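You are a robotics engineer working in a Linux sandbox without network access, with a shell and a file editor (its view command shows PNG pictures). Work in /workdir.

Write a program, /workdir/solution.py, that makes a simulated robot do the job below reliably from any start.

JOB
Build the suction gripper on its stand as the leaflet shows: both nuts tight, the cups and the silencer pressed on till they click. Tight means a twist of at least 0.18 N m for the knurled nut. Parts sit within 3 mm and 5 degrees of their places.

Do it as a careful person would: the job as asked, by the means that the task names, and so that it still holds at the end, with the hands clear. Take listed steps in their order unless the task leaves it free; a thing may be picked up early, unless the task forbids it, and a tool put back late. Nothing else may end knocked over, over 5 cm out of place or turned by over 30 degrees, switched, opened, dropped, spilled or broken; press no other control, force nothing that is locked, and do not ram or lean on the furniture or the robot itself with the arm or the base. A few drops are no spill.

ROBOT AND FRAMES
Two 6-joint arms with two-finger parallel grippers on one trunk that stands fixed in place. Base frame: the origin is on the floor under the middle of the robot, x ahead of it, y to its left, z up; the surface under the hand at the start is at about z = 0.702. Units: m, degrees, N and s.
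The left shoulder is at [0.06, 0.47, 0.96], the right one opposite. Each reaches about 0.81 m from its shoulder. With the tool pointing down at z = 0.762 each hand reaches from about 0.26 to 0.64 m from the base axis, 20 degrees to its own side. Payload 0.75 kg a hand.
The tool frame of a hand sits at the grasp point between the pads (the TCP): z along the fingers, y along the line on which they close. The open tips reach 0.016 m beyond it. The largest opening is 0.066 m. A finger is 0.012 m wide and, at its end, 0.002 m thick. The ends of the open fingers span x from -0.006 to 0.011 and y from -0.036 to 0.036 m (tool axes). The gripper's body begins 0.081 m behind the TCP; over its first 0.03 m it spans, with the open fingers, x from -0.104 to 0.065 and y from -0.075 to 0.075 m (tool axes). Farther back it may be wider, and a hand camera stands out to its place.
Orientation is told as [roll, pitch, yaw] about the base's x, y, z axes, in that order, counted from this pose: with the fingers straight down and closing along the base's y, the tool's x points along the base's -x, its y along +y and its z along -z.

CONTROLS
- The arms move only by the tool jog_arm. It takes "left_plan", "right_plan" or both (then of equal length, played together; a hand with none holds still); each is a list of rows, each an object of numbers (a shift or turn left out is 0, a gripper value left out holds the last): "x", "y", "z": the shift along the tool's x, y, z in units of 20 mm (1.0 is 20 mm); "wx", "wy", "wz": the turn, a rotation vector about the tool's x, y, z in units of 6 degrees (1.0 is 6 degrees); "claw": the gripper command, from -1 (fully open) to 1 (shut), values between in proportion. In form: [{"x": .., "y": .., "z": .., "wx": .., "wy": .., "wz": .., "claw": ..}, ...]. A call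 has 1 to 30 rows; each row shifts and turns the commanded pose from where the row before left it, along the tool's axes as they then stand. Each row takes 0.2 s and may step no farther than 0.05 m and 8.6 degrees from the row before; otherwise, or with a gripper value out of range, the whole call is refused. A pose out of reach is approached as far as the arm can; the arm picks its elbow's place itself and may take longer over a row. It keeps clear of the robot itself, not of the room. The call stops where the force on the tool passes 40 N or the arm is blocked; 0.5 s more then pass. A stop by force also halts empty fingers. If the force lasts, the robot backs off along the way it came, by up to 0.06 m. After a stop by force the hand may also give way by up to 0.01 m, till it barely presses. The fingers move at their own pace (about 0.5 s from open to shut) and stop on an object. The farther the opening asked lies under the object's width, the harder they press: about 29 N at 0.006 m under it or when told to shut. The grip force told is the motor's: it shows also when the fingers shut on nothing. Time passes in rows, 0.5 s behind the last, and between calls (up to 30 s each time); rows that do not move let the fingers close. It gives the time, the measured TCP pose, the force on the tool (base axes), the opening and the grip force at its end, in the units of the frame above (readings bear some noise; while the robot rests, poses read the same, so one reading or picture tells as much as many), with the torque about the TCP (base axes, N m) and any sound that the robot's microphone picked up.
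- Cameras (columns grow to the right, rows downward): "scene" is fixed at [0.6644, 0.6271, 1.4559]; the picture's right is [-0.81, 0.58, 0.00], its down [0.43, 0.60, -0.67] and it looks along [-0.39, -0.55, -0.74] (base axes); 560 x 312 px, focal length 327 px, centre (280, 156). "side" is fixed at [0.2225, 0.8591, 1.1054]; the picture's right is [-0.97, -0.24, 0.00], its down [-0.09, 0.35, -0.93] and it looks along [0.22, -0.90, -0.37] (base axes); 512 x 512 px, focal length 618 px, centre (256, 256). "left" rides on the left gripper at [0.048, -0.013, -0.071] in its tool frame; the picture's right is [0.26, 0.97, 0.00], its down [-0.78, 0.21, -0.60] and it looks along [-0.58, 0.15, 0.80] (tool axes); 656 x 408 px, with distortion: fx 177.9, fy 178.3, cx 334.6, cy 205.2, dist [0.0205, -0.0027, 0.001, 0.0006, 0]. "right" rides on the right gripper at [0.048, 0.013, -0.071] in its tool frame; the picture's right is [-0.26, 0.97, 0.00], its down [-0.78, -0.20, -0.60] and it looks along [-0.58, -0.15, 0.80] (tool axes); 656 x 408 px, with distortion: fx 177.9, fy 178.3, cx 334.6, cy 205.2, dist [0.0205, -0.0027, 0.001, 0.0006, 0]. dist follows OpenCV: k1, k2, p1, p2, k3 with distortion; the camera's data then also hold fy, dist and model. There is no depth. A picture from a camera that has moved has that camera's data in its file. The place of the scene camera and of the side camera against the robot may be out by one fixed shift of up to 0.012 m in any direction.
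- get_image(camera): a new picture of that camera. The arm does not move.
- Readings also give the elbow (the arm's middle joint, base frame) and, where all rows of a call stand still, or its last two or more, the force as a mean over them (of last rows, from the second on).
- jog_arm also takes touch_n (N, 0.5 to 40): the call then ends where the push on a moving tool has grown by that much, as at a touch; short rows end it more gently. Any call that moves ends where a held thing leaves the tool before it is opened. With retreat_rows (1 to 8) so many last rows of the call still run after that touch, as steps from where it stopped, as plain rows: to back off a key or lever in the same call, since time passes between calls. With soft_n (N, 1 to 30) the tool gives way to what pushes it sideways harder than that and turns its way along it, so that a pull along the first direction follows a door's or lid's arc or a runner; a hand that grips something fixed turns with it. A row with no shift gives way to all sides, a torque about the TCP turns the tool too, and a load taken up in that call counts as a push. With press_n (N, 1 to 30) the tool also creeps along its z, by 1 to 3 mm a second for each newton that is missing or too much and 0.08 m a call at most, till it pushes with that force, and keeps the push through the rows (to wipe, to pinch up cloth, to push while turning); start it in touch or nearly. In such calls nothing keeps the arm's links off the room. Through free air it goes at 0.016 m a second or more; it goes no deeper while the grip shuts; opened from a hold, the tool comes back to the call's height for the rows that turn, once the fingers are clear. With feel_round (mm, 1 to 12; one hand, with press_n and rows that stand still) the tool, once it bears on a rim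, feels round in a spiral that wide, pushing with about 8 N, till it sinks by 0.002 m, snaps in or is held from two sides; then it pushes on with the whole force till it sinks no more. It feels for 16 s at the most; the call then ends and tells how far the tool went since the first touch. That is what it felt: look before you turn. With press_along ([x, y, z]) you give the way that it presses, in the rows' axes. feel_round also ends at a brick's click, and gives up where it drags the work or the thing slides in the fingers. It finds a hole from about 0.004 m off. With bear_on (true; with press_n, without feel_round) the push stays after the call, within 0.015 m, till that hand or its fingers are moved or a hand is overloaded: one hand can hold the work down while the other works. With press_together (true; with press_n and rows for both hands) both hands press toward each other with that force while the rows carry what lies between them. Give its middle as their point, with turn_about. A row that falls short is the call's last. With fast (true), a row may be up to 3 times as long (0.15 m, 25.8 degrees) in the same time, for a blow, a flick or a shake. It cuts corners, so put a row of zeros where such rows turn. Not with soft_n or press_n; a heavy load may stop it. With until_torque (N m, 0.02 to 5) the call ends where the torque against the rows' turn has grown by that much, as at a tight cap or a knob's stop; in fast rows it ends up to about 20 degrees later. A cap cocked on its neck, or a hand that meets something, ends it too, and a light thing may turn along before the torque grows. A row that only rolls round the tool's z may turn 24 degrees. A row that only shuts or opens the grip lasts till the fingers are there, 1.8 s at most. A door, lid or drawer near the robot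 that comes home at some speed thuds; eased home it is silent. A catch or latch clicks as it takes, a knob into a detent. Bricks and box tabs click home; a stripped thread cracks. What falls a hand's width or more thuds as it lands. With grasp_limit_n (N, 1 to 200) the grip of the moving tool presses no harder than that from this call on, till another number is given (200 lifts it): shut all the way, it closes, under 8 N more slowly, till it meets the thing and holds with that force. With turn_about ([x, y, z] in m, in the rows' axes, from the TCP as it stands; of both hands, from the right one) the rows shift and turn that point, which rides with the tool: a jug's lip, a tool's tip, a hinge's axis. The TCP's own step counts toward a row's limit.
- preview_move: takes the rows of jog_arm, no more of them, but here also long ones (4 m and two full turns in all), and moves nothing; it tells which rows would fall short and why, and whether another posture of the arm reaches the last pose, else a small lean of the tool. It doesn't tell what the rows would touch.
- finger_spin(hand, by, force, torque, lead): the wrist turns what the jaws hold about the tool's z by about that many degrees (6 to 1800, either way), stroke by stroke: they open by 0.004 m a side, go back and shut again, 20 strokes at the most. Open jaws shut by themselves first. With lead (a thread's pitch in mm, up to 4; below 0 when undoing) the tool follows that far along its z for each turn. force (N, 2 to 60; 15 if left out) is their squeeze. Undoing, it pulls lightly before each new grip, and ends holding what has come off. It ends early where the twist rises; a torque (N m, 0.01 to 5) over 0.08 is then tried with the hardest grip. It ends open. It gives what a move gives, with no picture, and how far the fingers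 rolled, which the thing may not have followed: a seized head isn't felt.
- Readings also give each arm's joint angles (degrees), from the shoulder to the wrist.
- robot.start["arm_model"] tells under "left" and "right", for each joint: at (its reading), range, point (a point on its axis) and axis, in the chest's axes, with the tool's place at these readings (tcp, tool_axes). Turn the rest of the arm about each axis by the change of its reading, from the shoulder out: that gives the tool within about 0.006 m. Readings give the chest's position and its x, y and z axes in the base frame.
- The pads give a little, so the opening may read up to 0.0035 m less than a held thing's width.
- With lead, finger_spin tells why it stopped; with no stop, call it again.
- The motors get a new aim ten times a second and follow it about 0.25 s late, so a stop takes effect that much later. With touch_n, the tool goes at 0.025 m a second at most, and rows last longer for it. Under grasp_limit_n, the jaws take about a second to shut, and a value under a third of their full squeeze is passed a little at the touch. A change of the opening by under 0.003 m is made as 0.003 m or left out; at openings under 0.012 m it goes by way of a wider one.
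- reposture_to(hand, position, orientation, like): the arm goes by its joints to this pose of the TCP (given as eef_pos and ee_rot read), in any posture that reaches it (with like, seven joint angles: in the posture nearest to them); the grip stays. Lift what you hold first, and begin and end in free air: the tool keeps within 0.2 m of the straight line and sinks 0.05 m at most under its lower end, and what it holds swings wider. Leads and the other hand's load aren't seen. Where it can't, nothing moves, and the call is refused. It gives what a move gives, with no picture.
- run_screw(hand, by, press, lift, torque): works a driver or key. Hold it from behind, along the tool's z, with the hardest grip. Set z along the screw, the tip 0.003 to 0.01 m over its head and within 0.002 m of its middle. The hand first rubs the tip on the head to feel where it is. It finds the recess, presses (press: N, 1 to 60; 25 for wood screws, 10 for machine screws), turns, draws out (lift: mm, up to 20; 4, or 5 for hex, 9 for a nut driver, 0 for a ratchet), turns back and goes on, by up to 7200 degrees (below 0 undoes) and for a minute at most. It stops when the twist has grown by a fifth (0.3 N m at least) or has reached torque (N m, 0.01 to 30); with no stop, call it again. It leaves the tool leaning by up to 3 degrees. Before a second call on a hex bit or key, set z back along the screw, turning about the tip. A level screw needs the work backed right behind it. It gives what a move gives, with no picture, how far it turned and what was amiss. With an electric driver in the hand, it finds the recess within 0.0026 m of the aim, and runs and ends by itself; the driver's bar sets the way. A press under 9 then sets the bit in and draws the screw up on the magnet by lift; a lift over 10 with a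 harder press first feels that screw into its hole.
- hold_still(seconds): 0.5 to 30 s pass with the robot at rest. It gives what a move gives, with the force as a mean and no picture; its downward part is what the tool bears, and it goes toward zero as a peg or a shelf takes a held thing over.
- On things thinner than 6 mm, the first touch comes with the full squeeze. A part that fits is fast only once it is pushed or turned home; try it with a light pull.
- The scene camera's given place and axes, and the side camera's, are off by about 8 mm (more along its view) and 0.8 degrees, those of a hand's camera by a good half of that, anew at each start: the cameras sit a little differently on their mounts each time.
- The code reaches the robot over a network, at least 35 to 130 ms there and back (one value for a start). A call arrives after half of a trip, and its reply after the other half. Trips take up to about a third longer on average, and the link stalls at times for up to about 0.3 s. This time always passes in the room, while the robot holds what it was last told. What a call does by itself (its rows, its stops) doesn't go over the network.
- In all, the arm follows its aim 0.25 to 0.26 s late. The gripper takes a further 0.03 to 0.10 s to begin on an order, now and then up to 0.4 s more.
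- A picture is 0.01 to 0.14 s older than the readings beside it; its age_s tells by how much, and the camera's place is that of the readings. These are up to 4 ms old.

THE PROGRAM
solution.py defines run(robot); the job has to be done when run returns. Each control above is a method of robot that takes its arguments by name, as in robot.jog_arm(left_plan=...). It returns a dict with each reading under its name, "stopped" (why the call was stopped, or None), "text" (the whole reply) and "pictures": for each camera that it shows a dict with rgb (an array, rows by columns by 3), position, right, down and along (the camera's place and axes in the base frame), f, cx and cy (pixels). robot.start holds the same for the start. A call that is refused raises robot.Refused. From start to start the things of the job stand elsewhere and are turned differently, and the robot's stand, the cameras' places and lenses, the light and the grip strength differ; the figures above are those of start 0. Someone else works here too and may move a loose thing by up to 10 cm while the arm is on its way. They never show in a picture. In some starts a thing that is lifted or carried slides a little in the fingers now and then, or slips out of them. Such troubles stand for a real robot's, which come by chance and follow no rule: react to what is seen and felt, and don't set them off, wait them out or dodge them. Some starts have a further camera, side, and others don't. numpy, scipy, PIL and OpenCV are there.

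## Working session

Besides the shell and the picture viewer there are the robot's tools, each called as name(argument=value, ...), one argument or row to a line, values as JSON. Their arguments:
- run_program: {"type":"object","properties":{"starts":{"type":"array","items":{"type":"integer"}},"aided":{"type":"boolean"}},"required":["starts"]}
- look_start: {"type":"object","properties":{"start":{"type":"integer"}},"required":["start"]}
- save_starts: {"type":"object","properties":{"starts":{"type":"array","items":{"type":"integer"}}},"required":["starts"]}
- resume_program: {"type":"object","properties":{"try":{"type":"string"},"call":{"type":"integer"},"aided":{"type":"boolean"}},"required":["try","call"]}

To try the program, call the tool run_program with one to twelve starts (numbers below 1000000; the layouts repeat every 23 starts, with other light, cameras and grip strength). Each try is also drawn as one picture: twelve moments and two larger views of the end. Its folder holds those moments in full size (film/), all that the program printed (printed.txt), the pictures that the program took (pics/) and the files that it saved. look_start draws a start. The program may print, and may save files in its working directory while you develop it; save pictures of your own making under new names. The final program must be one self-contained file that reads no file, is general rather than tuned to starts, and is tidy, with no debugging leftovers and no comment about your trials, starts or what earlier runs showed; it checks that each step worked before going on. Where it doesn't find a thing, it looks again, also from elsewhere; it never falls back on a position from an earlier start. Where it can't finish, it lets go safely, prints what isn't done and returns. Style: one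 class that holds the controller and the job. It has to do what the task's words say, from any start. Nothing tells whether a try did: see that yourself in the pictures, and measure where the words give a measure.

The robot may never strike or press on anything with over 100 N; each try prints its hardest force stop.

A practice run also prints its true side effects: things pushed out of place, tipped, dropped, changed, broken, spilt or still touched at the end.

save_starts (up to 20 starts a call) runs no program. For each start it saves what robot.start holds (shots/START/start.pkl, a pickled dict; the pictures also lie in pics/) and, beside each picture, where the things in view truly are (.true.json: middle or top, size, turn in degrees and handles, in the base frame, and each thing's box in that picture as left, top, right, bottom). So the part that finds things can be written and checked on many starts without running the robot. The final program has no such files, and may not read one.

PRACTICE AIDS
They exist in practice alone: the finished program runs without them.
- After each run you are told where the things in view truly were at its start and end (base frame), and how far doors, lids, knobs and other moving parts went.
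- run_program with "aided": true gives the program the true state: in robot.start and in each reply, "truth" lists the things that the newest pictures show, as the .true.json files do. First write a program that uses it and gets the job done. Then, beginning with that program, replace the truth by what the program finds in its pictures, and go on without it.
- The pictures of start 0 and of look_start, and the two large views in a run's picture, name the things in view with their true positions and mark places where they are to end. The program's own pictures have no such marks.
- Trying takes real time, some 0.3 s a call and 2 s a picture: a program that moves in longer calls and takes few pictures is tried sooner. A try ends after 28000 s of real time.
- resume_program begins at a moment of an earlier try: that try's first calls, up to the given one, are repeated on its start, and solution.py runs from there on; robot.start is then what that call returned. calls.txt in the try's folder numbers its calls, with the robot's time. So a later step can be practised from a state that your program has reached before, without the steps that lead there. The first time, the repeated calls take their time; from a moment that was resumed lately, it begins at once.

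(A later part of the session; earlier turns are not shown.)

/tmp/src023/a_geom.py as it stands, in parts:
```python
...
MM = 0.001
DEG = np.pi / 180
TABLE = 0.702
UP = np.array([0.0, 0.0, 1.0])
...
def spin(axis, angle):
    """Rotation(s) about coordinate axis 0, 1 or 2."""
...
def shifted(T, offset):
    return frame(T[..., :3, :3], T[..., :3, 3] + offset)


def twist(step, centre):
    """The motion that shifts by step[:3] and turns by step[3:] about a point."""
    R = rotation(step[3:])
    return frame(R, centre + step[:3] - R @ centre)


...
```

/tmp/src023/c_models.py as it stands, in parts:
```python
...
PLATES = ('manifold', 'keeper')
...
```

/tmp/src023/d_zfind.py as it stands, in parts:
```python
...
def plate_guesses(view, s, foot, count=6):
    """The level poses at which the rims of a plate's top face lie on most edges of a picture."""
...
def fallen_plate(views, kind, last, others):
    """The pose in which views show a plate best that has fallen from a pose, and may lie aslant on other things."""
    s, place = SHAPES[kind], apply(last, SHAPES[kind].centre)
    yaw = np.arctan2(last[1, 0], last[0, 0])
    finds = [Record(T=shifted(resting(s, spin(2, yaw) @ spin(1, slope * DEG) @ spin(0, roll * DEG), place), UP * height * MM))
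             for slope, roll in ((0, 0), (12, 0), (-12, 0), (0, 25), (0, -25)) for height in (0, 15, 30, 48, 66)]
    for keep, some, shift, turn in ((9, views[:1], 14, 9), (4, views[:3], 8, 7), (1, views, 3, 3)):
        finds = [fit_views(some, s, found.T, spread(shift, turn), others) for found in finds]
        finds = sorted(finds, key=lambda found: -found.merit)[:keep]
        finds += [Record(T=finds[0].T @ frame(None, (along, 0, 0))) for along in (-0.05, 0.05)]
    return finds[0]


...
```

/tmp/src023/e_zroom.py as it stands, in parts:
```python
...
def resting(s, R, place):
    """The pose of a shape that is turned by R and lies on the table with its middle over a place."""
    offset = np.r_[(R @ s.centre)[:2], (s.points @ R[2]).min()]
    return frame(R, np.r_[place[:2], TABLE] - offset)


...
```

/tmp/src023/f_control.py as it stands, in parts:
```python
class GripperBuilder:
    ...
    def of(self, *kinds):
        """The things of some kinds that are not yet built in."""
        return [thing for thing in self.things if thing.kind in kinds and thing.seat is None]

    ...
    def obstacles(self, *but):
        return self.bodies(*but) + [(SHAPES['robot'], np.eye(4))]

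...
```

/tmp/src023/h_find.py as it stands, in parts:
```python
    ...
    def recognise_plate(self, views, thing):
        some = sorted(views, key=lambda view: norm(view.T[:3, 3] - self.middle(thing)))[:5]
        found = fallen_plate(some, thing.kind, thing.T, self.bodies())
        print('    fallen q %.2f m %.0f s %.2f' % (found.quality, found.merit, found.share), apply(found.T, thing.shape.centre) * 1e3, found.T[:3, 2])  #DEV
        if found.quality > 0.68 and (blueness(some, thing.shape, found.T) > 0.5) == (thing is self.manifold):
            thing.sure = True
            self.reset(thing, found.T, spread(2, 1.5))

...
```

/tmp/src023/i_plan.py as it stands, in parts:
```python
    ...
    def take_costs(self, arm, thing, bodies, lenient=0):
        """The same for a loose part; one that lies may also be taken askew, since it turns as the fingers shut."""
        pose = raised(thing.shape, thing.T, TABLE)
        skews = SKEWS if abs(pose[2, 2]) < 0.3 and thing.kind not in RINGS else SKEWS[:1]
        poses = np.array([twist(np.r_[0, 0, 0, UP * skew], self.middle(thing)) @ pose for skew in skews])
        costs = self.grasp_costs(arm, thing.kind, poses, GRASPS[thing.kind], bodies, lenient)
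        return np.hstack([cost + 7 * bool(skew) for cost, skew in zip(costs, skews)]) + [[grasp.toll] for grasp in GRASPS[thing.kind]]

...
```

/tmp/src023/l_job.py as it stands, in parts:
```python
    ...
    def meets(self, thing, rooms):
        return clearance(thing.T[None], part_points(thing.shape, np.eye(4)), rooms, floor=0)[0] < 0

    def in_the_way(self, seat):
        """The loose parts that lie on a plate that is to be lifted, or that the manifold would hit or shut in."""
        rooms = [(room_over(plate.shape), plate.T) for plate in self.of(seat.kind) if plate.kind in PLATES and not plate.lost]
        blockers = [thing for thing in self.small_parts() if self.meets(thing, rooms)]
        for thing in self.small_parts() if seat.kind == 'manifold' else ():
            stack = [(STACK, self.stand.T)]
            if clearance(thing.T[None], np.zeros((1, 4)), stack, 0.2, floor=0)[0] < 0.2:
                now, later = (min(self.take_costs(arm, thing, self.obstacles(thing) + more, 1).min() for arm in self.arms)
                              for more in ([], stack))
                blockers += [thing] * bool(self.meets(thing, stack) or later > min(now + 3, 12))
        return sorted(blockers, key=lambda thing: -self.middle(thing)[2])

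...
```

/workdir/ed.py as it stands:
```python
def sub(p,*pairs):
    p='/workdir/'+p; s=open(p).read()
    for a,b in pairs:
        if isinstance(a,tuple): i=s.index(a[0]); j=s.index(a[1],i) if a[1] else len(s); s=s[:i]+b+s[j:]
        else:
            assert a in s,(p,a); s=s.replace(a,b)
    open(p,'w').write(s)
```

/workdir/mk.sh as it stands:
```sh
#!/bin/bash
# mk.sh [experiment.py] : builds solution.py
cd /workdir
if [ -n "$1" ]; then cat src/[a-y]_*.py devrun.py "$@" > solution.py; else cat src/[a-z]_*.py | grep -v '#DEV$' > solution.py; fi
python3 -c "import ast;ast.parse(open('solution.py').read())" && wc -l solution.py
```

```bash
cd /workdir && cat src/f_control.py src/g_move.py
```

```text
class GripperBuilder:
    """Tracks both arms and all parts from the hand cameras, and builds the gripper."""

    def __init__(self, robot):
        self.robot, self.cov, self.rng, self.floor = robot, np.zeros((0, 0)), np.random.default_rng(0), TABLE + 0.08
        self.arms = [self.make_arm(name, side) for name, side in (('left', 1), ('right', -1))]
        self.seats = [Record(kind=kind, offset=frame(None, np.array(place) * MM), thing=None, proud=0.0, done=False,
                             spun=0.0, entry=entry * MM, inside=(entry - {'nut': 2.2, 'keeper': 6}.get(kind, 4.5)) * MM)
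                      for kind, place, entry in STEPS]
        self.things = [Record(kind=kind, shape=SHAPES[kind], T=np.eye(4), holder=None, seat=None, lost=True,
                              sure=False, sided=True, failures=0, slots=self.allot(spread(5, 5)))
                       for kind in (*FIXTURES, *(seat.kind for seat in self.seats))]
        self.stand, self.leaflet, self.manifold = (self.of(kind)[0] for kind in ('stand', 'leaflet', 'manifold'))
        self.current, self.trouble, self.snapped = None, None, False
        self.setbacks = RuntimeError, ValueError, IndexError, cv2.error, robot.Refused
        self.deadline = robot.start['time_s'] + MOST_SECONDS
        self.read(robot.start)
        for arm in self.arms:
            arm.command = arm.q.copy()
            arm.nominal = arm.mount = inverse(arm.reading) @ camera_pose(robot.start['pictures'][arm.name])

    # ------------------------------------------------------------ what is known, and how well

    def allot(self, cov):
        """Gives six new places in the joint covariance of arms, cameras and things."""
        slots = len(self.cov) + np.arange(6)
        self.cov = np.pad(self.cov, (0, 6))
        self.cov[np.ix_(slots, slots)] = cov
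        return slots

    def make_arm(self, name, side):
        start = self.robot.start
        return Record(name=name, side=side, held=None, q=None, claw=-1.0, ajar=WIDEST, parked=False,
                      offset=np.zeros(6), play=np.zeros(6), sag=np.zeros(6),
                      shoulder=np.add(start['chest position'], start['arm_model'][name]['point'][1]),
                      offset_slots=self.allot(np.diag(np.radians([1.2, 0.6, 0.6, 2.5, 2.0, 3.5]) ** 2)),
                      play_slots=self.allot(PLAY), mount_slots=self.allot(spread(4, 0.4)))

    def read(self, reply):
        self.reply = reply
        self.hear(reply)
        for arm in self.arms:
            roll, pitch, yaw = np.radians(reply[arm.name + '_ee_rot'])
            R = spin(2, yaw) @ spin(1, pitch) @ spin(0, roll) @ DOWNWARD
            arm.width = reply[arm.name + '_grip_width']
            self.note(arm, frame(R, reply[arm.name + '_eef_pos']))

    def hear(self, reply):
        self.snapped |= any(line.startswith('heard') and ('snap' in line or 'click' in line)
                            for line in reply['text'].split('\n'))
        return reply

    def note(self, arm, reading):
        """Takes in a reading of a tool's pose; the farther the arm went, the less its play is known."""
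        q = joint_angles(arm.shoulder, reading)
        keep = 1.0 if arm.q is None else np.exp(-norm(q - arm.q) / (40 * DEG))
        arm.q, arm.reading, arm.play = q, reading, arm.play * keep
        self.cov[arm.play_slots] *= keep
        self.cov[:, arm.play_slots] *= keep
        self.cov[np.ix_(arm.play_slots, arm.play_slots)] += PLAY * (1 - keep ** 2)

    def tool(self, arm):
        """Where the tool truly is."""
        return linkage(arm.shoulder, arm.q + arm.offset + arm.play).T

    def joints(self, arm, T):
        """The joint readings at which the tool is truly at a pose."""
        return joint_angles(arm.shoulder, T) - arm.offset - arm.play

    def of(self, *kinds):
        """The things of some kinds that are not yet built in."""
        return [thing for thing in self.things if thing.kind in kinds and thing.seat is None]

    def seat_pose(self, seat):
        if seat.kind != 'manifold' and self.manifold.seat:
            return self.manifold.T @ seat.offset
        return self.stand.T @ self.seats[0].offset @ (np.eye(4) if seat.kind == 'manifold' else seat.offset)

    def where(self, thing):
        if thing.seat and thing is not self.manifold:
            return shifted(self.seat_pose(thing.seat), UP * thing.seat.proud)
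        return thing.T if thing.holder is None else self.tool(thing.holder) @ thing.T

    def squashed(self, arm):
        return arm.held.kind in CUPS and arm.width < arm.held.grasp.width - 4 * MM

    def drawn(self, thing):
        """A thing's pose, with the squash that a cup gets between the fingers."""
        if thing.holder is None or not self.squashed(thing.holder):
            return self.where(thing)
        squash = thing.holder.width / (thing.grasp.width - 1.7 * MM)
        return self.tool(thing.holder) @ np.diag([1, squash, 1, 1]) @ thing.T

    def middle(self, thing):
        return apply(self.where(thing), thing.shape.centre)

    def bodies(self, *but):
        return [(t.shape, self.where(t)) for t in self.things if not t.lost and all(t is not b for b in but)]

    def obstacles(self, *but):
        return self.bodies(*but) + [(SHAPES['robot'], np.eye(4))]

    def doubt(self, thing, cov):
        self.cov[np.ix_(thing.slots, thing.slots)] += cov

    def reset(self, thing, T, cov, parent=None):
        """Starts a thing's estimate afresh, tied to that of a parent if it sits on one."""
        thing.T, thing.lost = T, False
        self.cov[thing.slots] = self.cov[:, thing.slots] = 0
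        if parent is not None:
            carry = lever(np.eye(3), self.middle(thing) - self.middle(parent))
            self.cov[thing.slots] = carry @ self.cov[parent.slots]
            self.cov[:, thing.slots] = self.cov[:, parent.slots] @ carry.T
        self.doubt(thing, cov)

    def sensitivity(self, arm, thing, centre):
        """How each error moves a thing (or with None, the fingers) against an arm's camera."""
        H, tool = np.zeros((6, len(self.cov))), self.tool(arm)
        H[:, arm.mount_slots] = -lever(tool[:3, :3], centre - apply(tool, arm.mount[:3, 3]))
        if thing is not None:
            H[:, thing.slots] = lever(np.eye(3) if thing.holder is None else self.tool(thing.holder)[:3, :3], np.zeros(3))
            for carrier, sign in ((arm, -1), (thing.holder, 1)):
                if carrier is not None:
                    J = sign * jacobian(carrier.shoulder, carrier.q + carrier.offset, centre)
                    H[:, carrier.offset_slots] += J
                    H[:, carrier.play_slots] += J
        return H

    def absorb(self, H, prior, found):
        """Spreads what a fit has found over everything that is estimated."""
        gain = self.cov @ H.T @ np.linalg.inv(prior)
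        self.cov -= gain @ (prior - found.cov) @ gain.T
        self.cov = (self.cov + self.cov.T) / 2
        change = gain @ found.step
        for arm in self.arms:
            arm.offset += change[arm.offset_slots]
            arm.play += change[arm.play_slots]
            arm.mount = twist(change[arm.mount_slots], arm.mount[:3, 3]) @ arm.mount
        for thing in self.things:
            thing.T = twist(change[thing.slots], apply(thing.T, thing.shape.centre)) @ thing.T

    # ------------------------------------------------------------ looking

    def snap(self, arm, picture=None):
        picture = picture or self.hear(self.robot.get_image(camera=arm.name))['pictures'][arm.name]
        self.note(arm, camera_pose(picture) @ inverse(arm.nominal))
        view = make_view(picture, None)
        view.arm, view.reading, view.width = arm, arm.reading, arm.width
        return self.aim(view)

    def aim(self, view):
        """Gives a view the best estimate of its camera's pose, for the reading noted last."""
        arm = view.arm
        view.T = self.tool(arm) @ arm.mount
        view.blinds = [(s, inverse(arm.mount) @ T) for s, T in fingers(view.width)]
        return view

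    def track(self, view, thing):
        """Fits a thing (the manifold with all that is on it) in a view; if it is there, that improves all estimates."""
        group = [t for t in self.things if t is thing or (thing is self.manifold and t.seat)]
        centre = self.middle(thing)
        H = self.sensitivity(view.arm, thing, centre)
        prior = H @ self.cov @ H.T + spread(0.15, 0.1)
        found = fit(view, [(t.shape, self.drawn(t)) for t in group], self.bodies(*group), centre, prior)
        least = 0.45 if found.share < 0.62 else 0.25 if found.share < 0.8 or thing.holder else 0.12
        good = (found.count >= 20 and found.merit > least * found.count and found.share >= 0.48
                and found.step @ np.linalg.solve(prior + spread(0.2, 0.2), found.step) < 40)
        if found.edges or thing.holder: print('      %s%s %.2f/%d q%.2f' % (thing.kind, '' if good else ' BAD', found.share, found.count, found.merit / max(found.count, 1)), np.round(found.step * SC, 1))  #DEV
        if good:
            self.absorb(H, prior, found)
            self.aim(view)
        return good

    def calibrate(self, view):
        """Finds how a camera sits on its mount from the fingers in its picture."""
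        arm, tool = view.arm, self.tool(view.arm)
        H = self.sensitivity(arm, None, view.T[:3, 3])
        prior = H @ self.cov @ H.T + spread(0.1, 0.05)
        view.blinds = []
        found = fit(view, [(s, tool @ T) for s, T in fingers(arm.width)], [], view.T[:3, 3], prior)
        if found.share > 0.75:
            self.absorb(H, prior, found)
        self.aim(view)
        return found.share > 0.75

    # ------------------------------------------------------------ moving

    def jog(self, arm, commands, **options):
        """Sends joint commands as rows, up to thirty a call; tells whether all of them ran."""
        commands = [q for a, b in zip([arm.command, *commands], commands)
                    for q in steps_between(arm.shoulder, a, b, 0.048, 8.4 * DEG)]
        for first in range(0, len(commands), 30):
            path = linkage(arm.shoulder, np.array([arm.command, *commands[first:first + 30]])).T
            rows = [dict(row_between(A, B), claw=arm.claw) for A, B in zip(path, path[1:])]
            self.read(self.robot.jog_arm(**{arm.name + '_plan': rows}, **options))
            halted = self.reply['stopped'] or 'out of reach' in self.reply['text']
            arm.command = arm.q.copy() if halted else np.array(commands[first:first + 30][-1])
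            if arm.held and (arm.width < 5 * MM or 'left the tool' in (self.reply['stopped'] or '')):
                self.drop(arm).lost = True
                raise RuntimeError('a part slipped out of the fingers')
            if halted:
                return False
        return True

    def drop(self, arm):
        """Notes that a hand no longer holds its part, and gives that part."""
        thing, T = arm.held, self.where(arm.held)
        arm.held, thing.holder, thing.sure = None, None, False
        self.reset(thing, T, spread(2.5, 3))
        return thing

    def slack(self, arm):
        """How far each joint's command leads it within its friction."""
        return np.clip(arm.command - arm.q - arm.sag, -DEAD_BAND, DEAD_BAND)

    def commands(self, arm, waypoints, *pace):
        """The rows of joint commands that take the readings through waypoints, and the slack they end with."""
        here, last, slack, rows = arm.q, arm.command, self.slack(arm), []
        for q in waypoints:
            slack += (np.sign(q - here) * DEAD_BAND - slack) * np.clip(np.abs(q - here) / (0.08 * DEG) - 0.3, 0, 1)
            rows += steps_between(arm.shoulder, last, q + arm.sag + slack, *pace)
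            here, last = q, rows[-1]
        return rows, slack

    def follow(self, arm, waypoints, pace=0.04, free=True):
        """Takes the joint readings through waypoints; in free air, learns how far the joints sag."""
        rows, slack = self.commands(arm, waypoints, pace)
        done = self.jog(arm, rows)
        if free:
            if not done:
                raise RuntimeError('the arm was stopped on its way')
            trust = np.where(DEAD_BAND > 0, np.abs(slack) > 0.9 * DEAD_BAND, 0.4)
            arm.sag = np.clip(arm.sag + trust * (arm.command - arm.q - slack - arm.sag), -6 * DEG, 6 * DEG)
        return done

    def line(self, arm, goal, pace=0.02, free=True):
        """Moves the tool straight to a pose."""
        start = self.tool(arm)
        step = difference(goal, start)
        count = int(max(norm(step[:3]) / min(pace, 0.02), norm(step[3:]) / (7 * DEG))) + 1
        poses = np.array([twist(step * k / count, start[:3, 3]) @ start for k in range(1, count + 1)])
        return self.follow(arm, self.joints(arm, poses), pace * 2, free)

    def correction(self, arm, goal, point):
        """The joint readings that best bring a point of the tool to a near pose, without turning stiff joints back."""
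        motion = goal @ inverse(self.tool(arm))
        weights = 1 / np.array([0.3 * MM, 0.3 * MM, 0.8 * MM, 0.7 * DEG, 0.7 * DEG, 0.5 * DEG])
        miss = weights * np.r_[apply(motion, point) - point, rotvec(motion[:3, :3])]
        J = weights[:, None] * jacobian(arm.shoulder, arm.q + arm.offset, point)
        leaning, options = self.slack(arm)[:3] / DEAD_BAND[:3], []
        for used in product((0, 1), repeat=3):
            step = np.linalg.lstsq(J * (*used, 1, 1, 1), miss, rcond=1e-6)[0]
            options.append((norm(J @ step - miss) ** 2 + (3.5 - 3 * np.sign(step[:3]) * leaning) @ used, step))
        return arm.q + min(options, key=lambda option: option[0])[1]

    def nudge(self, arm, step, pace=0.004):
        """Adds to the joint commands as they stand."""
        return self.jog(arm, steps_between(arm.shoulder, arm.command, arm.command + step, pace))

    def grip(self, arm, opening, **options):
        arm.claw = float(np.clip(1 - 2 * opening / WIDEST, -1, 1))
        self.jog(arm, [arm.command], **options)

    def load(self, arm):
        """The points of a hand and of what it holds."""
        held = [part_points(arm.held.shape, arm.held.T)] if arm.held else []
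        return np.vstack([hand_points(arm.width), *held])

    def park(self, arm):
        if not arm.parked:
            self.swing(arm, pointing((0.28, arm.side * 0.45, 0.98)))
            arm.parked = True

    def travel(self, arm, goal, pace=0.03):
        """Parks the other arm and takes this one's tool to a pose."""
        self.park(self.arms[arm is self.arms[0]])
        arm.parked = False
        self.swing(arm, goal, pace)

    def swing(self, arm, goal, pace=0.03):
        """Goes to a pose by the joints, lifting the arm at the shoulder as far as the way needs it."""
        ends = np.array([arm.q, self.joints(arm, goal)])
        bodies, points, best = self.obstacles(arm.held), self.load(arm), None
        for lifts in sorted(product((0, 3, 6, 10, 15, 22), repeat=2), key=sum):
            stops = np.array([ends[0], *(ends - np.outer(np.radians(lifts), np.eye(6)[1])), ends[1]])
            counts = np.abs(np.diff(stops, axis=0)) @ (1, 1, 0.7, 0.4, 0.4, 0.2) / (2 * DEG)
            path = np.vstack([np.linspace(a, b, int(n) + 2) for a, b, n in zip(stops, stops[1:], counts)])
            poses = linkage(arm.shoulder, path + arm.offset + arm.play).T
            gaps, places = clearance(poses, points, bodies, floor=self.floor), poses[:, :3, 3]
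            wanted = np.minimum.reduce([gaps[k] - MM + 0.2 * norm(places - places[k]) for k in (0, -1)])
            short = (np.minimum(wanted, 0.018) - gaps).max()
            if best is None or short < best[0] - MM / 2:
                best = short, stops
            if short <= 0:
                break
        if best[0] > 0: print('    SHORT path %.0f' % (best[0] * 1e3))  #DEV
        self.follow(arm, [q for q, before in zip(best[1][1:], best[1]) if np.abs(q - before).max() > 0], pace)

    def settle(self, arm, goal, within=1.2 * MM, pace=0.012):
        """Moves the tool straight to a pose and corrects what the soft joints leave; gives in where it is held back."""
        sag = arm.sag
        for _ in range(5):
            miss = difference(goal, self.tool(arm))
            if norm(miss[:3]) < within and norm(miss[3:]) < 2 * DEG:
                return
            self.line(arm, goal, pace)
            if norm(np.multiply(self.reply[arm.name + '_wrist_force'], (1, 1, 1.6))) > MOST_FRICTION:
                print('    HELD BACK', difference(goal, self.tool(arm)) * SC, self.reply[arm.name + '_wrist_force'])  #DEV
                arm.sag = sag
                return self.ease(arm)
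        if norm(difference(goal, self.tool(arm))[:3]) > within + MM: print('    UNSETTLED', difference(goal, self.tool(arm)) * SC, self.reply[arm.name + '_wrist_force'], arm.sag / DEG)  #DEV

    def ease(self, arm):
        """Takes the push off a hand."""
        self.nudge(arm, arm.q + arm.sag - arm.command, 0.008)

    def rise(self, arm, height, pace=0.012):
        return self.line(arm, shifted(self.tool(arm), UP * height), pace, free=False)
```

```bash
cd /workdir && cat src/k_mount.py
```

```text
    # ------------------------------------------------------------ fitting

    def gap(self, arm, seat):
        """The shift and turn by which the held part is off its seat."""
        return difference(self.where(arm.held), self.seat_pose(seat))

    def over(self, arm, seat, height, aside=(0, 0)):
        """The tool pose that holds the part so high over its seat."""
        return shifted(self.seat_pose(seat), (*aside, height)) @ inverse(arm.held.T)

    def levers(self, arm):
        """Joint steps for the held part's foot: sideways by the wrist, which does not stick; down; and to push down."""
        J = jacobian(arm.shoulder, arm.q + arm.offset, self.where(arm.held)[:3, 3])
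        weights = 1 / np.array([0.3 * MM, 0.3 * MM, 1, 2 * DEG, 2 * DEG, (0.4 if arm.held.kind in PLATES else 5) * DEG])
        wrist = np.r_[np.zeros((3, 2)), (np.linalg.pinv(J[:, 3:] * weights[:, None]) * weights)[:, :2]]
        down, lift = -np.linalg.solve(J, np.eye(6)[2]), J[2] @ wrist
        return Record(side=wrist + np.outer(down, lift), down=down, push=-J[2] / STIFFNESS, rising=unit(lift + 1e-6))

    def lower(self, arm, seat, height, aside=(0, 0)):
        """Lowers the held part to a height over its seat and a little more, checking by the readings."""
        q = self.correction(arm, self.over(arm, seat, height - 1.5 * MM, aside), self.where(arm.held)[:3, 3])
        self.follow(arm, [q], 0.005, free=False)
        for _ in range(3):
            above = self.gap(arm, seat)[2] - height
            if above < 0.6 * MM:
                break
            self.nudge(arm, self.levers(arm).down * min(above + 1.5 * MM, 4 * MM))

    def rub(self, arm, seat, reach):
        """Sets the held part on its mate and, pressing lightly, sweeps it to and fro till past the middle."""
        slow = self.levers(arm).rising
        self.lower(arm, seat, seat.entry, -slow * reach)
        lever, start, fast = self.levers(arm), self.gap(arm, seat), slow[::-1] * (1, -1)
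        print('   landed', start * SC - np.eye(6)[2] * seat.entry * 1e3, 'slow', slow, self.reply[arm.name + '_wrist_force'])  #DEV
        if start[2] > seat.entry - 2.5 * MM:
            along = np.arange(min(start[:2] @ slow, -0.7 * reach), reach, max(0.25 * MM, (reach - start[:2] @ slow) / 28))
            across = (reach + 0.5 * MM) * np.sin(np.arange(len(along)) * np.pi / 2)
            places = np.outer(along, slow) + np.outer(across, fast) - start[:2]
            self.jog(arm, arm.command + places @ lever.side.T + np.outer(np.linspace(0.5, 2, len(along)), lever.down) * MM)

    def sink(self, arm, depth):
        """Takes the side load off the held part and aims it so much lower."""
        step = self.levers(arm).down * depth
        aim = arm.q + arm.sag + np.sign(step) * DEAD_BAND * (0, 1, 1, 0, 0, 0) + step
        return self.nudge(arm, aim - arm.command)

    def enter(self, arm, seat):
        """Brings the held part over its seat and feels it in."""
        clear = seat.entry + (0.019 if seat.kind == 'keeper' else 0.008)
        self.travel(arm, self.over(arm, seat, clear + 0.015), 0.02)
        self.see_held(arm)
        for attempt in range(6):
            self.settle(arm, self.over(arm, seat, clear), 3 * MM, 0.008)
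            if seat.kind in CUPS and not self.squashed(arm):
                self.grip(arm, 0, grasp_limit_n=200)
            self.see_held(arm)
            print('   hover', self.gap(arm, seat) * SC, 'w %.1f' % (arm.width * 1e3))  #DEV
            self.rub(arm, seat, (2.0 + 0.4 * attempt) * MM)
            print('   RUB', seat.kind, attempt, self.gap(arm, seat) * SC - np.eye(6)[2] * seat.entry * 1e3, self.reply[arm.name + '_wrist_force'])  #DEV
            self.sink(arm, 6 * MM)
            for _ in range(3):
                self.look(arm)
                gap = self.gap(arm, seat)
                print('   pushed', self.gap(arm, seat) * SC - np.eye(6)[2] * seat.entry * 1e3, self.reply[arm.name + '_wrist_force'], self.sounds())  #DEV
                if self.snapped or (gap[2] < seat.inside and norm(gap[:2]) < 3.5 * MM):
                    return
                if seat.entry - gap[2] < 1.2 * MM or norm(gap[:2]) > 3.5 * MM:
                    break
                lever = self.levers(arm)
                self.nudge(arm, lever.down * 3 * MM - lever.side @ gap[:2])
            self.ease(arm)
            self.rise(arm, clear - gap[2], 0.006)
        raise RuntimeError('a part did not go in')

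    def pushing(self, arm, force):
        """The joint commands at which the held part is pushed down with a force."""
        give = self.levers(arm).push * force
        return np.minimum(arm.q + arm.sag + give + np.clip(give, -DEAD_BAND, DEAD_BAND), HIGHEST)

    def withstands_pull(self, arm):
        height = self.tool(arm)[2, 3]
        self.nudge(arm, self.pushing(arm, -6.5) - arm.command)
        print('   pull', (self.tool(arm)[2, 3] - height) * 1e3, self.reply[arm.name + '_wrist_force'], self.sounds())  #DEV
        return self.tool(arm)[2, 3] - height < 3 * MM

    def press(self, arm, seat):
        """Pushes the held part home, rocking it and pushing harder till it clicks or is found to be fast."""
        rocking = np.array([(np.cos(turn), np.sin(turn)) for turn in np.arange(7) * np.pi / 3] + [(0, 0)])
        for pushes in (((14, 1), (16, 2), (19, 3)), ((14, 2), (19, 2), (23, 3.5))):
            self.lower(arm, seat, 3 * MM)
            for force, radius in pushes:
                gap, side, rest = self.gap(arm, seat), self.levers(arm).side, arm.q + arm.sag
                if self.snapped or norm(gap[:2]) > 5 * MM or gap[2] < -4 * MM:
                    break
                aim = self.pushing(arm, force) - side @ gap[:2]
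                self.jog(arm, [*steps_between(arm.shoulder, arm.command, aim, 0.005), *(aim + rocking @ side.T * radius * MM),
                               *steps_between(arm.shoulder, aim, rest, 0.012)])
                print('   press', force, radius, self.gap(arm, seat) * SC, self.reply[arm.name + '_wrist_force'], self.sounds())  #DEV
            if not self.snapped:
                self.look(arm)
                self.snapped = self.gap(arm, seat)[2] < 3 * MM and self.withstands_pull(arm)
            if self.snapped:
                return
        self.rise(arm, seat.entry + 0.01, 0.005)
        raise RuntimeError('a part did not click')

    def start_thread(self, arm, seat):
        """Starts the held nut on its thread; upside down it slides on down the stud, and is lifted off again."""
        nut = arm.held
        self.sink(arm, 4 * MM)
        self.look(arm)
        print('   THREAD', nut.sided, self.gap(arm, seat) * SC, self.reply[arm.name + '_wrist_force'])  #DEV
        if self.gap(arm, seat)[2] < (1.2 if nut.sided else 2.8) * MM:
            self.ease(arm)
            self.rise(arm, 0.025, 0.006)
            nut.T, nut.sided = nut.T @ flip('nut'), True
            raise RuntimeError('a nut was upside down')
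        self.orbit(arm, shifted(self.seat_pose(seat), UP * (THREAD - 1.5 * MM)), inverse(nut.T), 0, -45 * DEG)
        seat.proud = THREAD

    def mount(self, arm, seat):
        """Takes the held part home once it has entered, lets go and checks that it sits there."""
        if seat.kind == 'nut':
            self.start_thread(arm, seat)
        elif seat.kind in (*CUPS, 'silencer'):
            self.press(arm, seat)
        else:
            for _ in range(2):
                self.lower(arm, seat, 0)
                self.look(arm)
                print('   home', self.gap(arm, seat) * SC, self.reply[arm.name + '_wrist_force'], self.sounds())  #DEV
                if self.gap(arm, seat)[2] < 2.5 * MM:
                    break
        self.ease(arm)
        thing = self.let_go(arm)
        pose = shifted(self.seat_pose(seat), UP * seat.proud)
        if not (self.inspect(arm, thing, pose) or self.snapped):
            raise RuntimeError('a part does not sit at its place')
        self.build_in(thing, seat)

    def build_in(self, thing, seat):
        thing.seat, seat.thing, seat.done, seat.spun = seat, thing, seat.kind != 'nut', 0.0
        self.reset(thing, self.stand.T @ seat.offset if thing is self.manifold else self.where(thing), flat(0.7, 0.5, 0.5), self.stand)

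    def offset_seen(self, views, thing, pose, leave=2.5):
        """How far views show a part off a pose that it should have, or None where they do not show it."""
        found = fit_views(views, thing.shape, pose, spread(np.array([0.4, 0.4, leave]), 1), self.bodies(thing))
        print('  CHECK', thing.kind, 'q %.2f' % found.quality, difference(found.T, pose) * SC)  #DEV
        return found.T[:3, 3] - pose[:3, 3] if found.quality > 0.3 else None

    def inspect(self, arm, thing, pose):
        """Whether pictures show a part at a pose."""
        views = [self.look(arm)]
        for attempt in range(3):
            if attempt:
                centre = apply(pose, thing.shape.centre)
                views += self.glance(centre, 0.06, [UP, *[unit(view.T[:3, 3] - centre) for view in views]], [arm])
            offset = self.offset_seen(views[-2:], thing, pose)
            if offset is not None and norm(offset * (1, 1, 0.5 if thing.kind == 'nut' else 1)) < 2.5 * MM:
                return True
        return False

    # ------------------------------------------------------------ screwing

    def window(self, arm, seat, grasp):
        """The turns about a nut, clockwise in steps of 15 degrees, through which a grasp can go in one stroke."""
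        pose = self.seat_pose(seat)
        costs = self.grasp_costs(arm, 'nut', pose[None], [grasp], self.obstacles(seat.thing), 1)[0, 0]
        q, runs = self.joints(arm, pose @ SYMMETRIES['nut'] @ grasp.T), [[]]
        for first in range(24):
            run = []
            for k in range(first, first - 14, -1):
                if costs[k] > 9 or (run and np.abs(q[k] - q[k + 1]).max() > JERK):
                    break
                run.append(k)
                runs.append(list(run))
        merits = [4 * np.log(len(run) - 1) - 0.5 * costs[run].max() - 0.6 * grasp.cost if len(run) > 2 else -np.inf for run in runs]
        return Record(arm=arm, grasp=grasp, turns=np.array(runs[np.argmax(merits)]) * 15 * DEG, merit=max(merits))

    def orbit(self, arm, pose, grasp, first, last, sink=0.0, **options):
        """Takes the tool round a nut's axis from one turn to another, sinking so far on the way."""
        shares = np.linspace(0, 1, int(abs(last - first) / (7.6 * DEG)) + 2)[1:]
        poses = pose @ frame(spin(2, first + (last - first) * shares), np.outer(shares, -UP * sink)) @ grasp
        return self.jog(arm, self.commands(arm, self.joints(arm, poses), 0.03, 8.4 * DEG)[0], **options)

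    def stroke(self, way, seat, angle, **options):
        """Grips a nut afresh and turns it, in the middle of the window; tells whether the twist stopped the hand."""
        arm, nut, angle = way.arm, seat.thing, min(angle, np.ptp(way.turns))
        first = way.turns.mean() + angle / 2
        if way.now is None:
            self.grip(arm, arm.ajar)
            self.travel(arm, self.where(nut) @ frame(spin(2, first)) @ way.grasp.T @ frame(None, (0, 0, -0.03)))
            self.look(arm)
        elif abs(first - way.now) > 3 * DEG:
            self.orbit(arm, self.where(nut), way.grasp.T, way.now, first)
        if way.unseen > 2 * np.pi:
            offset, way.unseen = self.offset_seen([self.look(arm)], nut, self.where(nut), 1.5), 0.0
            seat.proud = max(seat.proud + (0 if offset is None else offset[2] / 2), 0)
        pose = self.where(nut)
        self.settle(arm, pose @ frame(spin(2, first)) @ way.grasp.T, 1.6 * MM, 0.006)
        self.grip(arm, 0, grasp_limit_n=200)
        width = arm.width  #DEV
        if abs(arm.width - way.grasp.width) > 4 * MM:
            raise RuntimeError('the fingers missed a nut')
        start, sink = self.tool(arm), min(PITCH * angle / np.pi, seat.proud)
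        stopped = not self.orbit(arm, pose, way.grasp.T, first, first - angle, sink, **options)
        turned = np.mod(-rotvec(self.tool(arm)[:3, :3] @ start[:3, :3].T)[2] + 0.5, 2 * np.pi) - 0.5
        print('   stroke %.0f/%.0f h %.1f w %.1f %.1f' % (turned / DEG, angle / DEG, seat.proud * 1e3, width * 1e3, arm.width * 1e3), options, (self.tool(arm) - pose @ frame(spin(2, first - turned)) @ way.grasp.T)[:3, 3] * 1e3, self.reply[arm.name + '_moment'][2], (self.reply['stopped'] or '')[8:48], true_nut(self, seat), self.sounds()[bool(stopped):])  #DEV
        slid_off = arm.width < way.grasp.width - 6 * MM
        way.now, way.unseen = None if slid_off else first - turned, way.unseen + turned
        seat.proud = max(seat.proud - PITCH * turned / (2 * np.pi), 0)
        seat.spun = 0.0 if stopped else seat.spun + turned * (not slid_off)
        if slid_off:
            self.rise(arm, 0.025)
        else:
            self.grip(arm, arm.ajar)
        return stopped

    def tighten(self, way, seat):
        """Turns a nut till the fingers slip on it; tells whether it then withstands more than the twist asked for."""
        for _ in range(5):
            self.stroke(way, seat, SHORT_STROKE)
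        tight = self.stroke(way, seat, SHORT_STROKE, until_torque=TIGHT)
        self.stroke(way, seat, SHORT_STROKE)
        return tight

    def give_up_nut(self, seat, T):
        """Takes a seat's nut to be a loose one again."""
        nut, seat.thing = seat.thing, None
        nut.T, nut.seat, nut.sure = T, None, False

    def screw(self, seat):
        """Runs a nut down its stud in long strokes, and tightens it."""
        way = max((self.window(arm, seat, grasp) for arm in self.arms for grasp in TURNING_GRASPS),
                  key=lambda way: way.merit - 0.3 * way.arm.parked)
        if len(way.turns) < 3:
            raise RuntimeError('there is no room to turn a nut')
        arm, nut, way.now, way.unseen, stalls = way.arm, seat.thing, None, 0.0, 0
        if nut.failures >= 1 and not self.inspect(arm, nut, self.where(nut)):
            self.give_up_nut(seat, self.where(nut))
            raise RuntimeError('a nut is not on its stud')
        print('   window', arm.name, np.ptp(way.turns) / DEG, way.grasp.cost, self.reply[arm.name + '_grip_force'])  #DEV
        arm.ajar = way.grasp.width + 14 * MM
        for _ in range(MOST_STROKES):
            if self.stroke(way, seat, 2 * np.pi, until_torque=SEATED):
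                stalls += 1
                seat.done = seat.proud < 2 * MM and self.tighten(way, seat)
            if seat.done or stalls == 5 or seat.spun > MOST_SPIN:
                break
        self.line(arm, self.tool(arm) @ frame(None, (0, 0, -0.045)), 0.012, free=False)
        if not seat.done and seat.spun > MOST_SPIN:
            self.give_up_nut(seat, self.where(nut) @ flip('nut'))
            nut.sided = True
            raise RuntimeError('a nut spins without taking its thread')
        if not seat.done:
            raise RuntimeError('a nut did not get tight')
        seat.proud = 0.0
```

```bash
cd /workdir && cat > /tmp/ed1.py <<'EOF'
import sys; sys.path.insert(0,'/workdir')
from ed import sub
sub('src/d_zfind.py',
 ("""    finds = [Record(T=shifted(resting(s, spin(2, yaw) @ spin(1, slope * DEG) @ spin(0, roll * DEG), place), UP * height * MM))
             for slope, roll in ((0, 0), (12, 0), (-12, 0), (0, 25), (0, -25)) for height in (0, 15, 30, 48, 66)]
    for keep, some, shift, turn in ((9, views[:1], 14, 9), (4, views[:3], 8, 7), (1, views, 3, 3)):
""","""    poses = [shifted(resting(s, spin(2, yaw) @ spin(1, slope * DEG) @ spin(0, roll * DEG), place), UP * height * MM)
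             for slope, roll in ((0, 0), (12, 0), (-12, 0), (0, 25), (0, -25)) for height in (0, 15, 30, 48, 66)]
    poses += [T @ twist(np.eye(6)[3] * roll * DEG, s.centre) for view, foot in product(views[:2], (0.006, 0.02))
              for T in plate_guesses(view, s, TABLE + foot, 3) for roll in (0, 18, -18)]
    finds = [Record(T=T) for T in poses]
    for keep, some, shift, turn in ((10, views[:1], 14, 9), (4, views[:3], 8, 7), (1, views, 3, 3)):
"""))
sub('src/h_find.py',("found.quality > 0.68 and (blueness","found.quality > 0.55 and (blueness"))
sub('src/l_job.py',
 ("""                now, later = (min(self.take_costs(arm, thing, self.obstacles(thing) + more, 1).min() for arm in self.arms)
                              for more in ([], stack))
                blockers += [thing] * bool(self.meets(thing, stack) or later > min(now + 3, 12))
""","""                gone = self.of('manifold') if thing.kind in ('stem', 'spacer') else self.of(*PLATES)
                now, later = (min(self.take_costs(arm, thing, bodies, 1).min() for arm in self.arms)
                              for bodies in (self.obstacles(thing), self.obstacles(thing, *gone) + stack))
                if self.meets(thing, stack) or later > min(np.clip(12, now, now + 3), 60):
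                    blockers.append(thing)
"""))
EOF
for n in $(seq 0 22); do echo $n; done | xargs -P 6 -n 4 python3 plan.py > /tmp/plan_before.txt 2>&1
python3 /tmp/ed1.py && ./mk.sh e15.py && cat vdev.py | head -20; nproc
```

```text
2144 solution.py
import os,sys,time,pickle,glob,json
os.environ.setdefault('OMP_NUM_THREADS','1'); os.environ.setdefault('OPENBLAS_NUM_THREADS','1')
for f in sorted(glob.glob('/workdir/src/[a-e]_*.py')): exec(compile(open(f).read(),f,'exec'))
from dev import sheet,log,gam,truth,loadpic
np.set_printoptions(suppress=True,linewidth=220,precision=2)
def rpose(r,h):
    a=np.array(r[h+'_ee_rot'])*DEG; return frame(spin(2,a[2])@spin(1,a[1])@spin(0,a[0])@np.diag([-1.,1,-1]),r[h+'_eef_pos'])
def draw(view,bodies,others=[],s=3,crop=True,edges=None,pad=12):
    e=edges or visible_edges(view,bodies,others)
    im=np.clip(view.rgb*view.gain*190,0,255).astype(np.uint8)
    lo,hi=np.zeros(2,int),np.array(im.shape[1::-1])
    if crop and len(e.pixels): lo=np.maximum(e.pixels.min(0)-pad,0).astype(int); hi=np.minimum(e.pixels.max(0)+pad,hi).astype(int)
    if s>20: s=s/max(hi-lo)
    im=cv2.resize(im[lo[1]:hi[1],lo[0]:hi[0]],None,fx=s,fy=s,interpolation=cv2.INTER_CUBIC)
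    for i,u in enumerate(e.pixels):
        ok=e.found[i] if hasattr(e,'found') else True
        cv2.circle(im,tuple(np.rint(((u-lo+.5)*s-.5)*8).astype(int)),8,(0,255,0) if ok else (255,0,255),-1,cv2.LINE_AA,3)
    return im
def blinds(mount,w):
    return [(FINGERS[s],inverse(mount)@frame(None,(0,s*w/2,0))) for s in(1,-1)]
2
```

```bash
cd /workdir; (P=man,kee python3 plan.py $(seq 0 11) > /tmp/pa.txt 2>&1 & P=man,kee python3 plan.py $(seq 12 22) > /tmp/pb.txt 2>&1; wait); cat /tmp/pa.txt /tmp/pb.txt | cut -c1-120; echo; sort -n /tmp/plan_before.txt | cut -c1-100
```

```text
0 (0.455, 0.07) ok cpu 9 manL3o0(10) keeR4o12(36)
1 (0.505, 0.07) ok cpu 11 manL3o0(20) keeR8o24(46)
2 (0.505, -0.03) ok cpu 9 manL8o0 manR3o0(20) keeR4o12(21)
3 (0.505, 0.02) ok cpu 8 manL4o8(35) keeR5o12(40)
4 (0.455, 0.07) ok cpu 8 manL3o0(10) keeR4o12(35)
5 (0.555, np.float64(-0.03)) ok cpu 10 manL10o0 manR5o8(39) keeR7o12(35)
6 (0.555, np.float64(0.02)) ok cpu 14 manL23o27(50) keeR13o0 keeL8o12(39)
7 (0.555, -0.03) ok cpu 14 manL10o0 manR5o8(41) keeR6o12(40)
8 (0.505, 0.02) ok cpu 7 manL4o8(31) keeR4o12(35)
9 (0.405, 0.07) ok cpu 8 manL2o0(10) keeR4o24(19)
10 (0.455, np.float64(-0.08)) ok cpu 11 manL7o0 manR2o0(15) keeR3o12(10)
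11 (0.455, -0.08) ok cpu 9 manL7o0 manR2o0(15) keeR3o0(5)
12 (0.455, 0.02) ok cpu 9 manL5o0(15) keeR4o0(21)
13 (0.455, -0.03) ok cpu 8 manL4o8(31) keeR3o12(11)
14 (0.505, -0.18) ok cpu 9 manL9o8 manR2o0(10) keeR3o0(5)
15 (0.455, 0.07) ok cpu 10 manL2o0(16) keeR4o12(35)
16 (0.505, np.float64(0.02)) ok cpu 10 manL4o8(36) keeR5o12(39)
17 (0.555, np.float64(0.12)) ok cpu 9 manL8o0(15) keeR11o0 keeL7o12(30)
18 (0.455, -0.08) ok cpu 10 manL7o0 manR2o0(14) keeR4o0(4)
19 (0.455, np.float64(0.07)) ok cpu 11 manL3o0(10) keeR4o12(35)
20 (0.505, np.float64(0.02)) ok cpu 7 manL5o0(31) keeR5o12(40)
21 (0.405, 0.02) FAIL 15 green too many tries (no grasp was found) cpu 9 manL3o0(10) keeR3o12(14) ! ! ! ! ! ! ! ! ! ! ! 
22 (0.555, -0.13) ok cpu 16 manR10o8 manR3o0(9) keeR4o0(16)

0 (0.455, 0.07) ok cpu 11 oraR10 _ manL3o0(10) steL2(21) steL2(20) steL2(23) steL2(18) steL2(21) ste
1 (0.505, 0.07) ok cpu 12 redR8 v greR14e _ oraR16e _ manL3o0(20) steL2(19) steL2(19) steL2(30) steL
2 (0.505, -0.03) ok cpu 11 manL8o0 v manR3o0(20) steL2(28) steL3(37) steL6(53) steL2(20) steL2(31) s
3 (0.505, 0.02) ok cpu 9 oraR10 _ manL4o8(35) steL2(16) steL2(32) steL3(40) steL2(21) steL2(19) steL
4 (0.455, 0.07) ok cpu 9 oraL8 v manL3o0(10) steL2(18) steL2(23) steL2(18) steL2(17) steL2(19) steL2
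5 (0.555, np.float64(-0.03)) ok cpu 10 oraR9 v manL10o0 v manR5o8(39) steL3(32) steL5(47) steL7 v st
6 (0.555, np.float64(0.02)) ok cpu 16 redR8 v manL23o27(50) steL2(28) steL3(27) steL5(47) steL2(17) 
7 (0.555, -0.03) ok cpu 14 oraR17s v nutR22e _ manL10o0 v manR5o8(41) steL3(27) steL5(45) steL6 v st
8 (0.505, 0.02) ok cpu 8 manL4o8(31) steL2(17) steL2(31) steL3(39) steL2(20) steL2(21) steL2(25) spa
9 (0.405, 0.07) ok cpu 9 greR9 _ manL2o0(10) steL2(19) steL2(18) steL2(21) steL2(22) steL2(20) steL3
10 (0.455, np.float64(-0.08)) ok cpu 13 redR5 v oraR8 _ oraR10 _ manL7o0 v manR2o0(15) steL2(30) ste
11 (0.455, -0.08) ok cpu 11 manL7o0 v manR2o0(15) steL2(32) steL3(42) steL6 v steR2(18) steL2(22) st
12 (0.455, 0.02) ok cpu 10 oraR23se _ manL5o0(15) steL2(21) steL2(19) steL2(31) steL2(20) steL2(19) 
13 (0.455, -0.03) ok cpu 9 manL4o8(31) steL2(19) steL2(31) steL3(43) steL2(15) steL2(20) steL3(30) s
14 (0.505, -0.18) ok cpu 10 redR5 v manL9o8 v manR2o0(10) steR3(33) steR4(43) steR6(47) steL6 v steR
15 (0.455, 0.07) ok cpu 11 manL2o0(16) steL2(17) steL2(14) steL2(18) steL2(23) steL2(23) steL2(17) s
16 (0.505, np.float64(0.02)) ok cpu 12 greR20se _ oraR13 _ manL4o8(36) steL2(20) steL2(33) steL3(42)
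17 (0.555, np.float64(0.12)) ok cpu 10 manL8o0(15) steL2(19) steL2(16) steL2(29) steL2(19) steL2(18)
18 (0.455, -0.08) ok cpu 11 manL7o0 v manR2o0(14) steL2(29) steL3(40) steL6 v steR2(21) steL2(19) st
19 (0.455, np.float64(0.07)) ok cpu 12 greR9 _ manL3o0(10) steL2(20) steL2(17) steL2(16) steL2(21) s
20 (0.505, np.float64(0.02)) ok cpu 7 manL5o0(31) steL2(18) steL2(32) steL3(38) steL2(16) steL2(22) 
21 (0.405, 0.02) FAIL 15 green too many tries (no grasp was found) cpu 10 manL3o0(10) steL2(23) steL
22 (0.555, -0.13) ok cpu 19 redR6 v manR10o8 v manR3o0(9) steL6 v steR2(30) steL6 v steR2(18) steL6 
```

```bash
cd /workdir && (P=man,ora,red,gre,nut,sil python3 plan.py 1 7 > /tmp/pa.txt 2>&1 & P=man,ora,red,gre,nut,sil python3 plan.py 12 16 > /tmp/pb.txt 2>&1; wait); cat /tmp/pa.txt /tmp/pb.txt | cut -c1-400; grep -E '^(1|7|12|16) ' /tmp/plan_before.txt | sed 's/ste[^ ]* //g; s/spa[^ ]* //g' | cut -c1-400
```

```text
1 (0.505, 0.07) ok cpu 12 redR8 greR14e manL3o0(20) nutR15 nutL7(51)w195/0 nutR3(19)w105/30 greL4(50) redL2(21) oraR9 oraR4(41) greR8(47) redR3(52) oraR9 oraR4(47) silL9 silR4(48)
7 (0.555, -0.03) ok cpu 13 oraR17s nutR22e manL10o0 manR5o8(41) nutR12 nutL12 nutL4(20)w90/30 nutR3(21)w135/20 greR5(61) redR2(27) oraR2(27) greR8 greR4(45) redR2(29) oraR9 oraR4(41) silL10 silR4(50)
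12 (0.455, 0.02) ok cpu 10 manL5o0(15) nutR10 nutL3(12)w195/0 nutR3(6)w195/0 greR4(51) redR4(16) oraR3(43) greR3(47) redR9 redR3(43) oraR8 oraR4(48) silL9 silR5(49)
16 (0.505, np.float64(0.02)) ok cpu 10 greR20se oraR13 manL4o8(36) nutR11 nutL3(11)w195/0 nutR3(7)w150/20 greR4(45) redR2(33) oraR4(51) greR8 greR4(44) redR2(30) oraR9 oraR4(46) silL9 silR4(50)
12 (0.455, 0.02) ok cpu 10 oraR23se _ manL5o0(15) v keeR4o12(19) nutR10 v nutL3(8)w195/0 nutR3(11)w195/0 greR4(51) redR4(23) oraR3(48) greR3(47) redR9 _ redR3(43) oraR4(43) silL9 _ silR5(49)
16 (0.505, np.float64(0.02)) ok cpu 12 greR20se _ oraR13 _ manL4o8(36) v keeR5o12(39) nutR11 v nutL3(11)w195/0 nutR3(7)w150/20 greR4(45) redR2(33) oraR4(51) greR8 _ greR4(44) redR2(30) oraR9 _ oraR4(46) silL9 _ silR4(50)
1 (0.505, 0.07) ok cpu 12 redR8 v greR14e _ oraR16e _ manL3o0(20) v keeR8o24(45) nutR15 _ nutL7(51)w195/0 nutR3(19)w105/30 greL4(48) redL2(20) oraR4(41) greR8(47) redR3(52) oraR9 _ oraR4(52) silL9 _ silR4(48)
7 (0.555, -0.03) ok cpu 14 oraR17s v nutR22e _ manL10o0 v manR5o8(41) v v v keeR6o12(40) nutR12 _ nutL12 v nutL4(20)w90/30 nutR3(21)w135/20 greR5(61) redR2(27) oraR2(27) greR8 _ greR4(45) redR2(29) oraR9 _ oraR4(41) silL10 _ silR4(50)
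```

```bash
cd /workdir && ./mk.sh && awk 'length>120{print FILENAME":"FNR": "$0}' src/*.py | grep -v '#DEV$' | cut -c1-220; python3 lint.py 2>&1 | head -20; which black autopep8 yapf pyflakes flake8 2>/dev/null
```

```text
2023 solution.py
src/b_shapes.py:68:     return Record(holes=[np.r_[(np.array([x, y, z]) + out * diameter / 2) * MM, np.cross(UP, out), out, PAINT[paint], facing]
src/d_zfind.py:59:     return Record(T=T, merit=merit, quality=merit / (count + 30), share=sum(found.count for found in finds) / (count + 15))
src/e_arm.py:41:     lean = np.arctan2(out, up) - np.arccos(np.clip((length ** 2 + span ** 2 - FOREARM ** 2) / (2 * length * span), -1, 1))
src/e_zroom.py:84: STACK = shape(box((-111, 151), (-34, 34), (25, 60), 'none', step=99), box((-105, 136), (-32, 32), (60, 90), 'none', step=99),
src/e_zroom.py:111:         'manifold': [], 'keeper': grasps_across((0, 0, 4), 56, steep, 8) + grasps_across((0, 0, 5), 56, steep[:-2], 14.5, 1),
src/e_zroom.py:122:             grasps['manifold'] += grasps_across((20 - offset * side, 0, 14), 56, range(30, 56, 5), 10, 0, heading, (offset / 11) ** 2)
src/f_control.py:123:             H[:, thing.slots] = lever(np.eye(3) if thing.holder is None else self.tool(thing.holder)[:3, :3], np.zeros(3))
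src/h_find.py:29:             able = able[clearance(poses[able], self.load(arm), self.obstacles(), floor=self.floor) > 0.008] if len(able) else able
src/h_find.py:52:         half_turns = [twist(np.r_[0, 0, 0, UP * np.pi], about) for about in (np.zeros(3), s.centre) if kinds == ['manifold']]
src/h_find.py:62:                     found = fit_views(some, SHAPES[kind], shifted(T, UP * (foot - T[2, 3])) @ turn, flat(4, 2, 2), others)
src/h_find.py:170:         grid = np.stack(np.meshgrid(np.arange(0.15, 0.8, 0.004), np.arange(-0.62, 0.62, 0.004), TABLE), -1).reshape(-1, 3)
src/i_plan.py:5:         """What it costs an arm to hold a part, for each of its poses, grasps and symmetries; lenient cuts the margins."""
src/i_plan.py:18:                     gaps = np.minimum(gaps, clearance(P[keep], hand_points(opening), bodies, 0.012) + 1.5 * MM * lenient)
src/i_plan.py:21:             costs[tuple(at[:, keep])] = 4 * MM / (gaps + MM) + 24 * (room[keep] / DEG + 1) ** -1.5 + tilts ** 2 + tilts ** 6
src/i_plan.py:40:         return np.hstack([cost + 7 * bool(skew) for cost, skew in zip(costs, skews)]) + [[grasp.toll] for grasp in GRASPS[thing.kind]]
src/i_plan.py:49:             poses = np.array([resting(s, R, spot) for spot in spots[np.abs(spots[:, 1]) < 0.25] for R in directions((0,), 1)])
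src/i_plan.py:50:             poses = (poses[:, None] @ np.array([twist(np.r_[0, 0, 0, UP * k * 15 * DEG], s.centre) for k in range(24)])).reshape(-1, 4, 4)
src/i_plan.py:60:             if len(chosen) < 8 and gaps[k] > s.radius + 5 * MM and all(norm(spots[k] - spot) > 0.065 for spot in chosen):
src/i_plan.py:105:         best.thing, best.arm, best.grasp, best.start, best.skew = thing, arms[a], first[g], SYMMETRIES[kind][start], SKEWS[skew]
src/j_handle.py:46:         self.reset(thing, twist(slip, grasp.pinch) @ inverse(grasp.T), spread(np.array([1, 0.25, 1]), np.array([0.7, 3, 0.7])))
src/j_handle.py:65:         if norm(apply(thing.T, thing.shape.centre) - apply(before, thing.shape.centre)) > 6 * MM or thing.T[:3, 2] @ before[:3, 2] < 0.985:
src/j_handle.py:93:         return off[2] if square and norm(off[:2]) < 4 * MM and off[2] < seat.inside + 4 * MM * (thing.kind == 'nut') else None
src/k_mount.py:37:             along = np.arange(min(start[:2] @ slow, -0.7 * reach), reach, max(0.25 * MM, (reach - start[:2] @ slow) / 28))
src/k_mount.py:40:             self.jog(arm, arm.command + places @ lever.side.T + np.outer(np.linspace(0.5, 2, len(along)), lever.down) * MM)
src/k_mount.py:97:                 self.jog(arm, [*steps_between(arm.shoulder, arm.command, aim, 0.005), *(aim + rocking @ side.T * radius * MM),
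src/k_mount.py:144:         self.reset(thing, self.stand.T @ seat.offset if thing is self.manifold else self.where(thing), flat(0.7, 0.5, 0.5), self.stand)
src/k_mount.py:178:         merits = [4 * np.log(len(run) - 1) - 0.5 * costs[run].max() - 0.6 * grasp.cost if len(run) > 2 else -np.inf for run in runs]
src/l_job.py:16:         rooms = [(room_over(plate.shape), plate.T) for plate in self.of(seat.kind) if plate.kind in PLATES and not plate.lost]
unused local block sides
unused local crossings c
unused local edge_steps across
unused local edge_steps along
unused local fit motion
unused local fallen_plate s
unused local fallen_plate place
unused local fallen_plate yaw
unused local fallen_plate some
unused local fallen_plate shift
unused local fallen_plate turn
unused local clearance reach
unused local grasps_across pinch
unused local grasps_endwise pinch
unused local calibrate tool
unused local swing places
unused local best_plate plates
unused local sweep x
unused local sweep y
unused local stopovers turns
```

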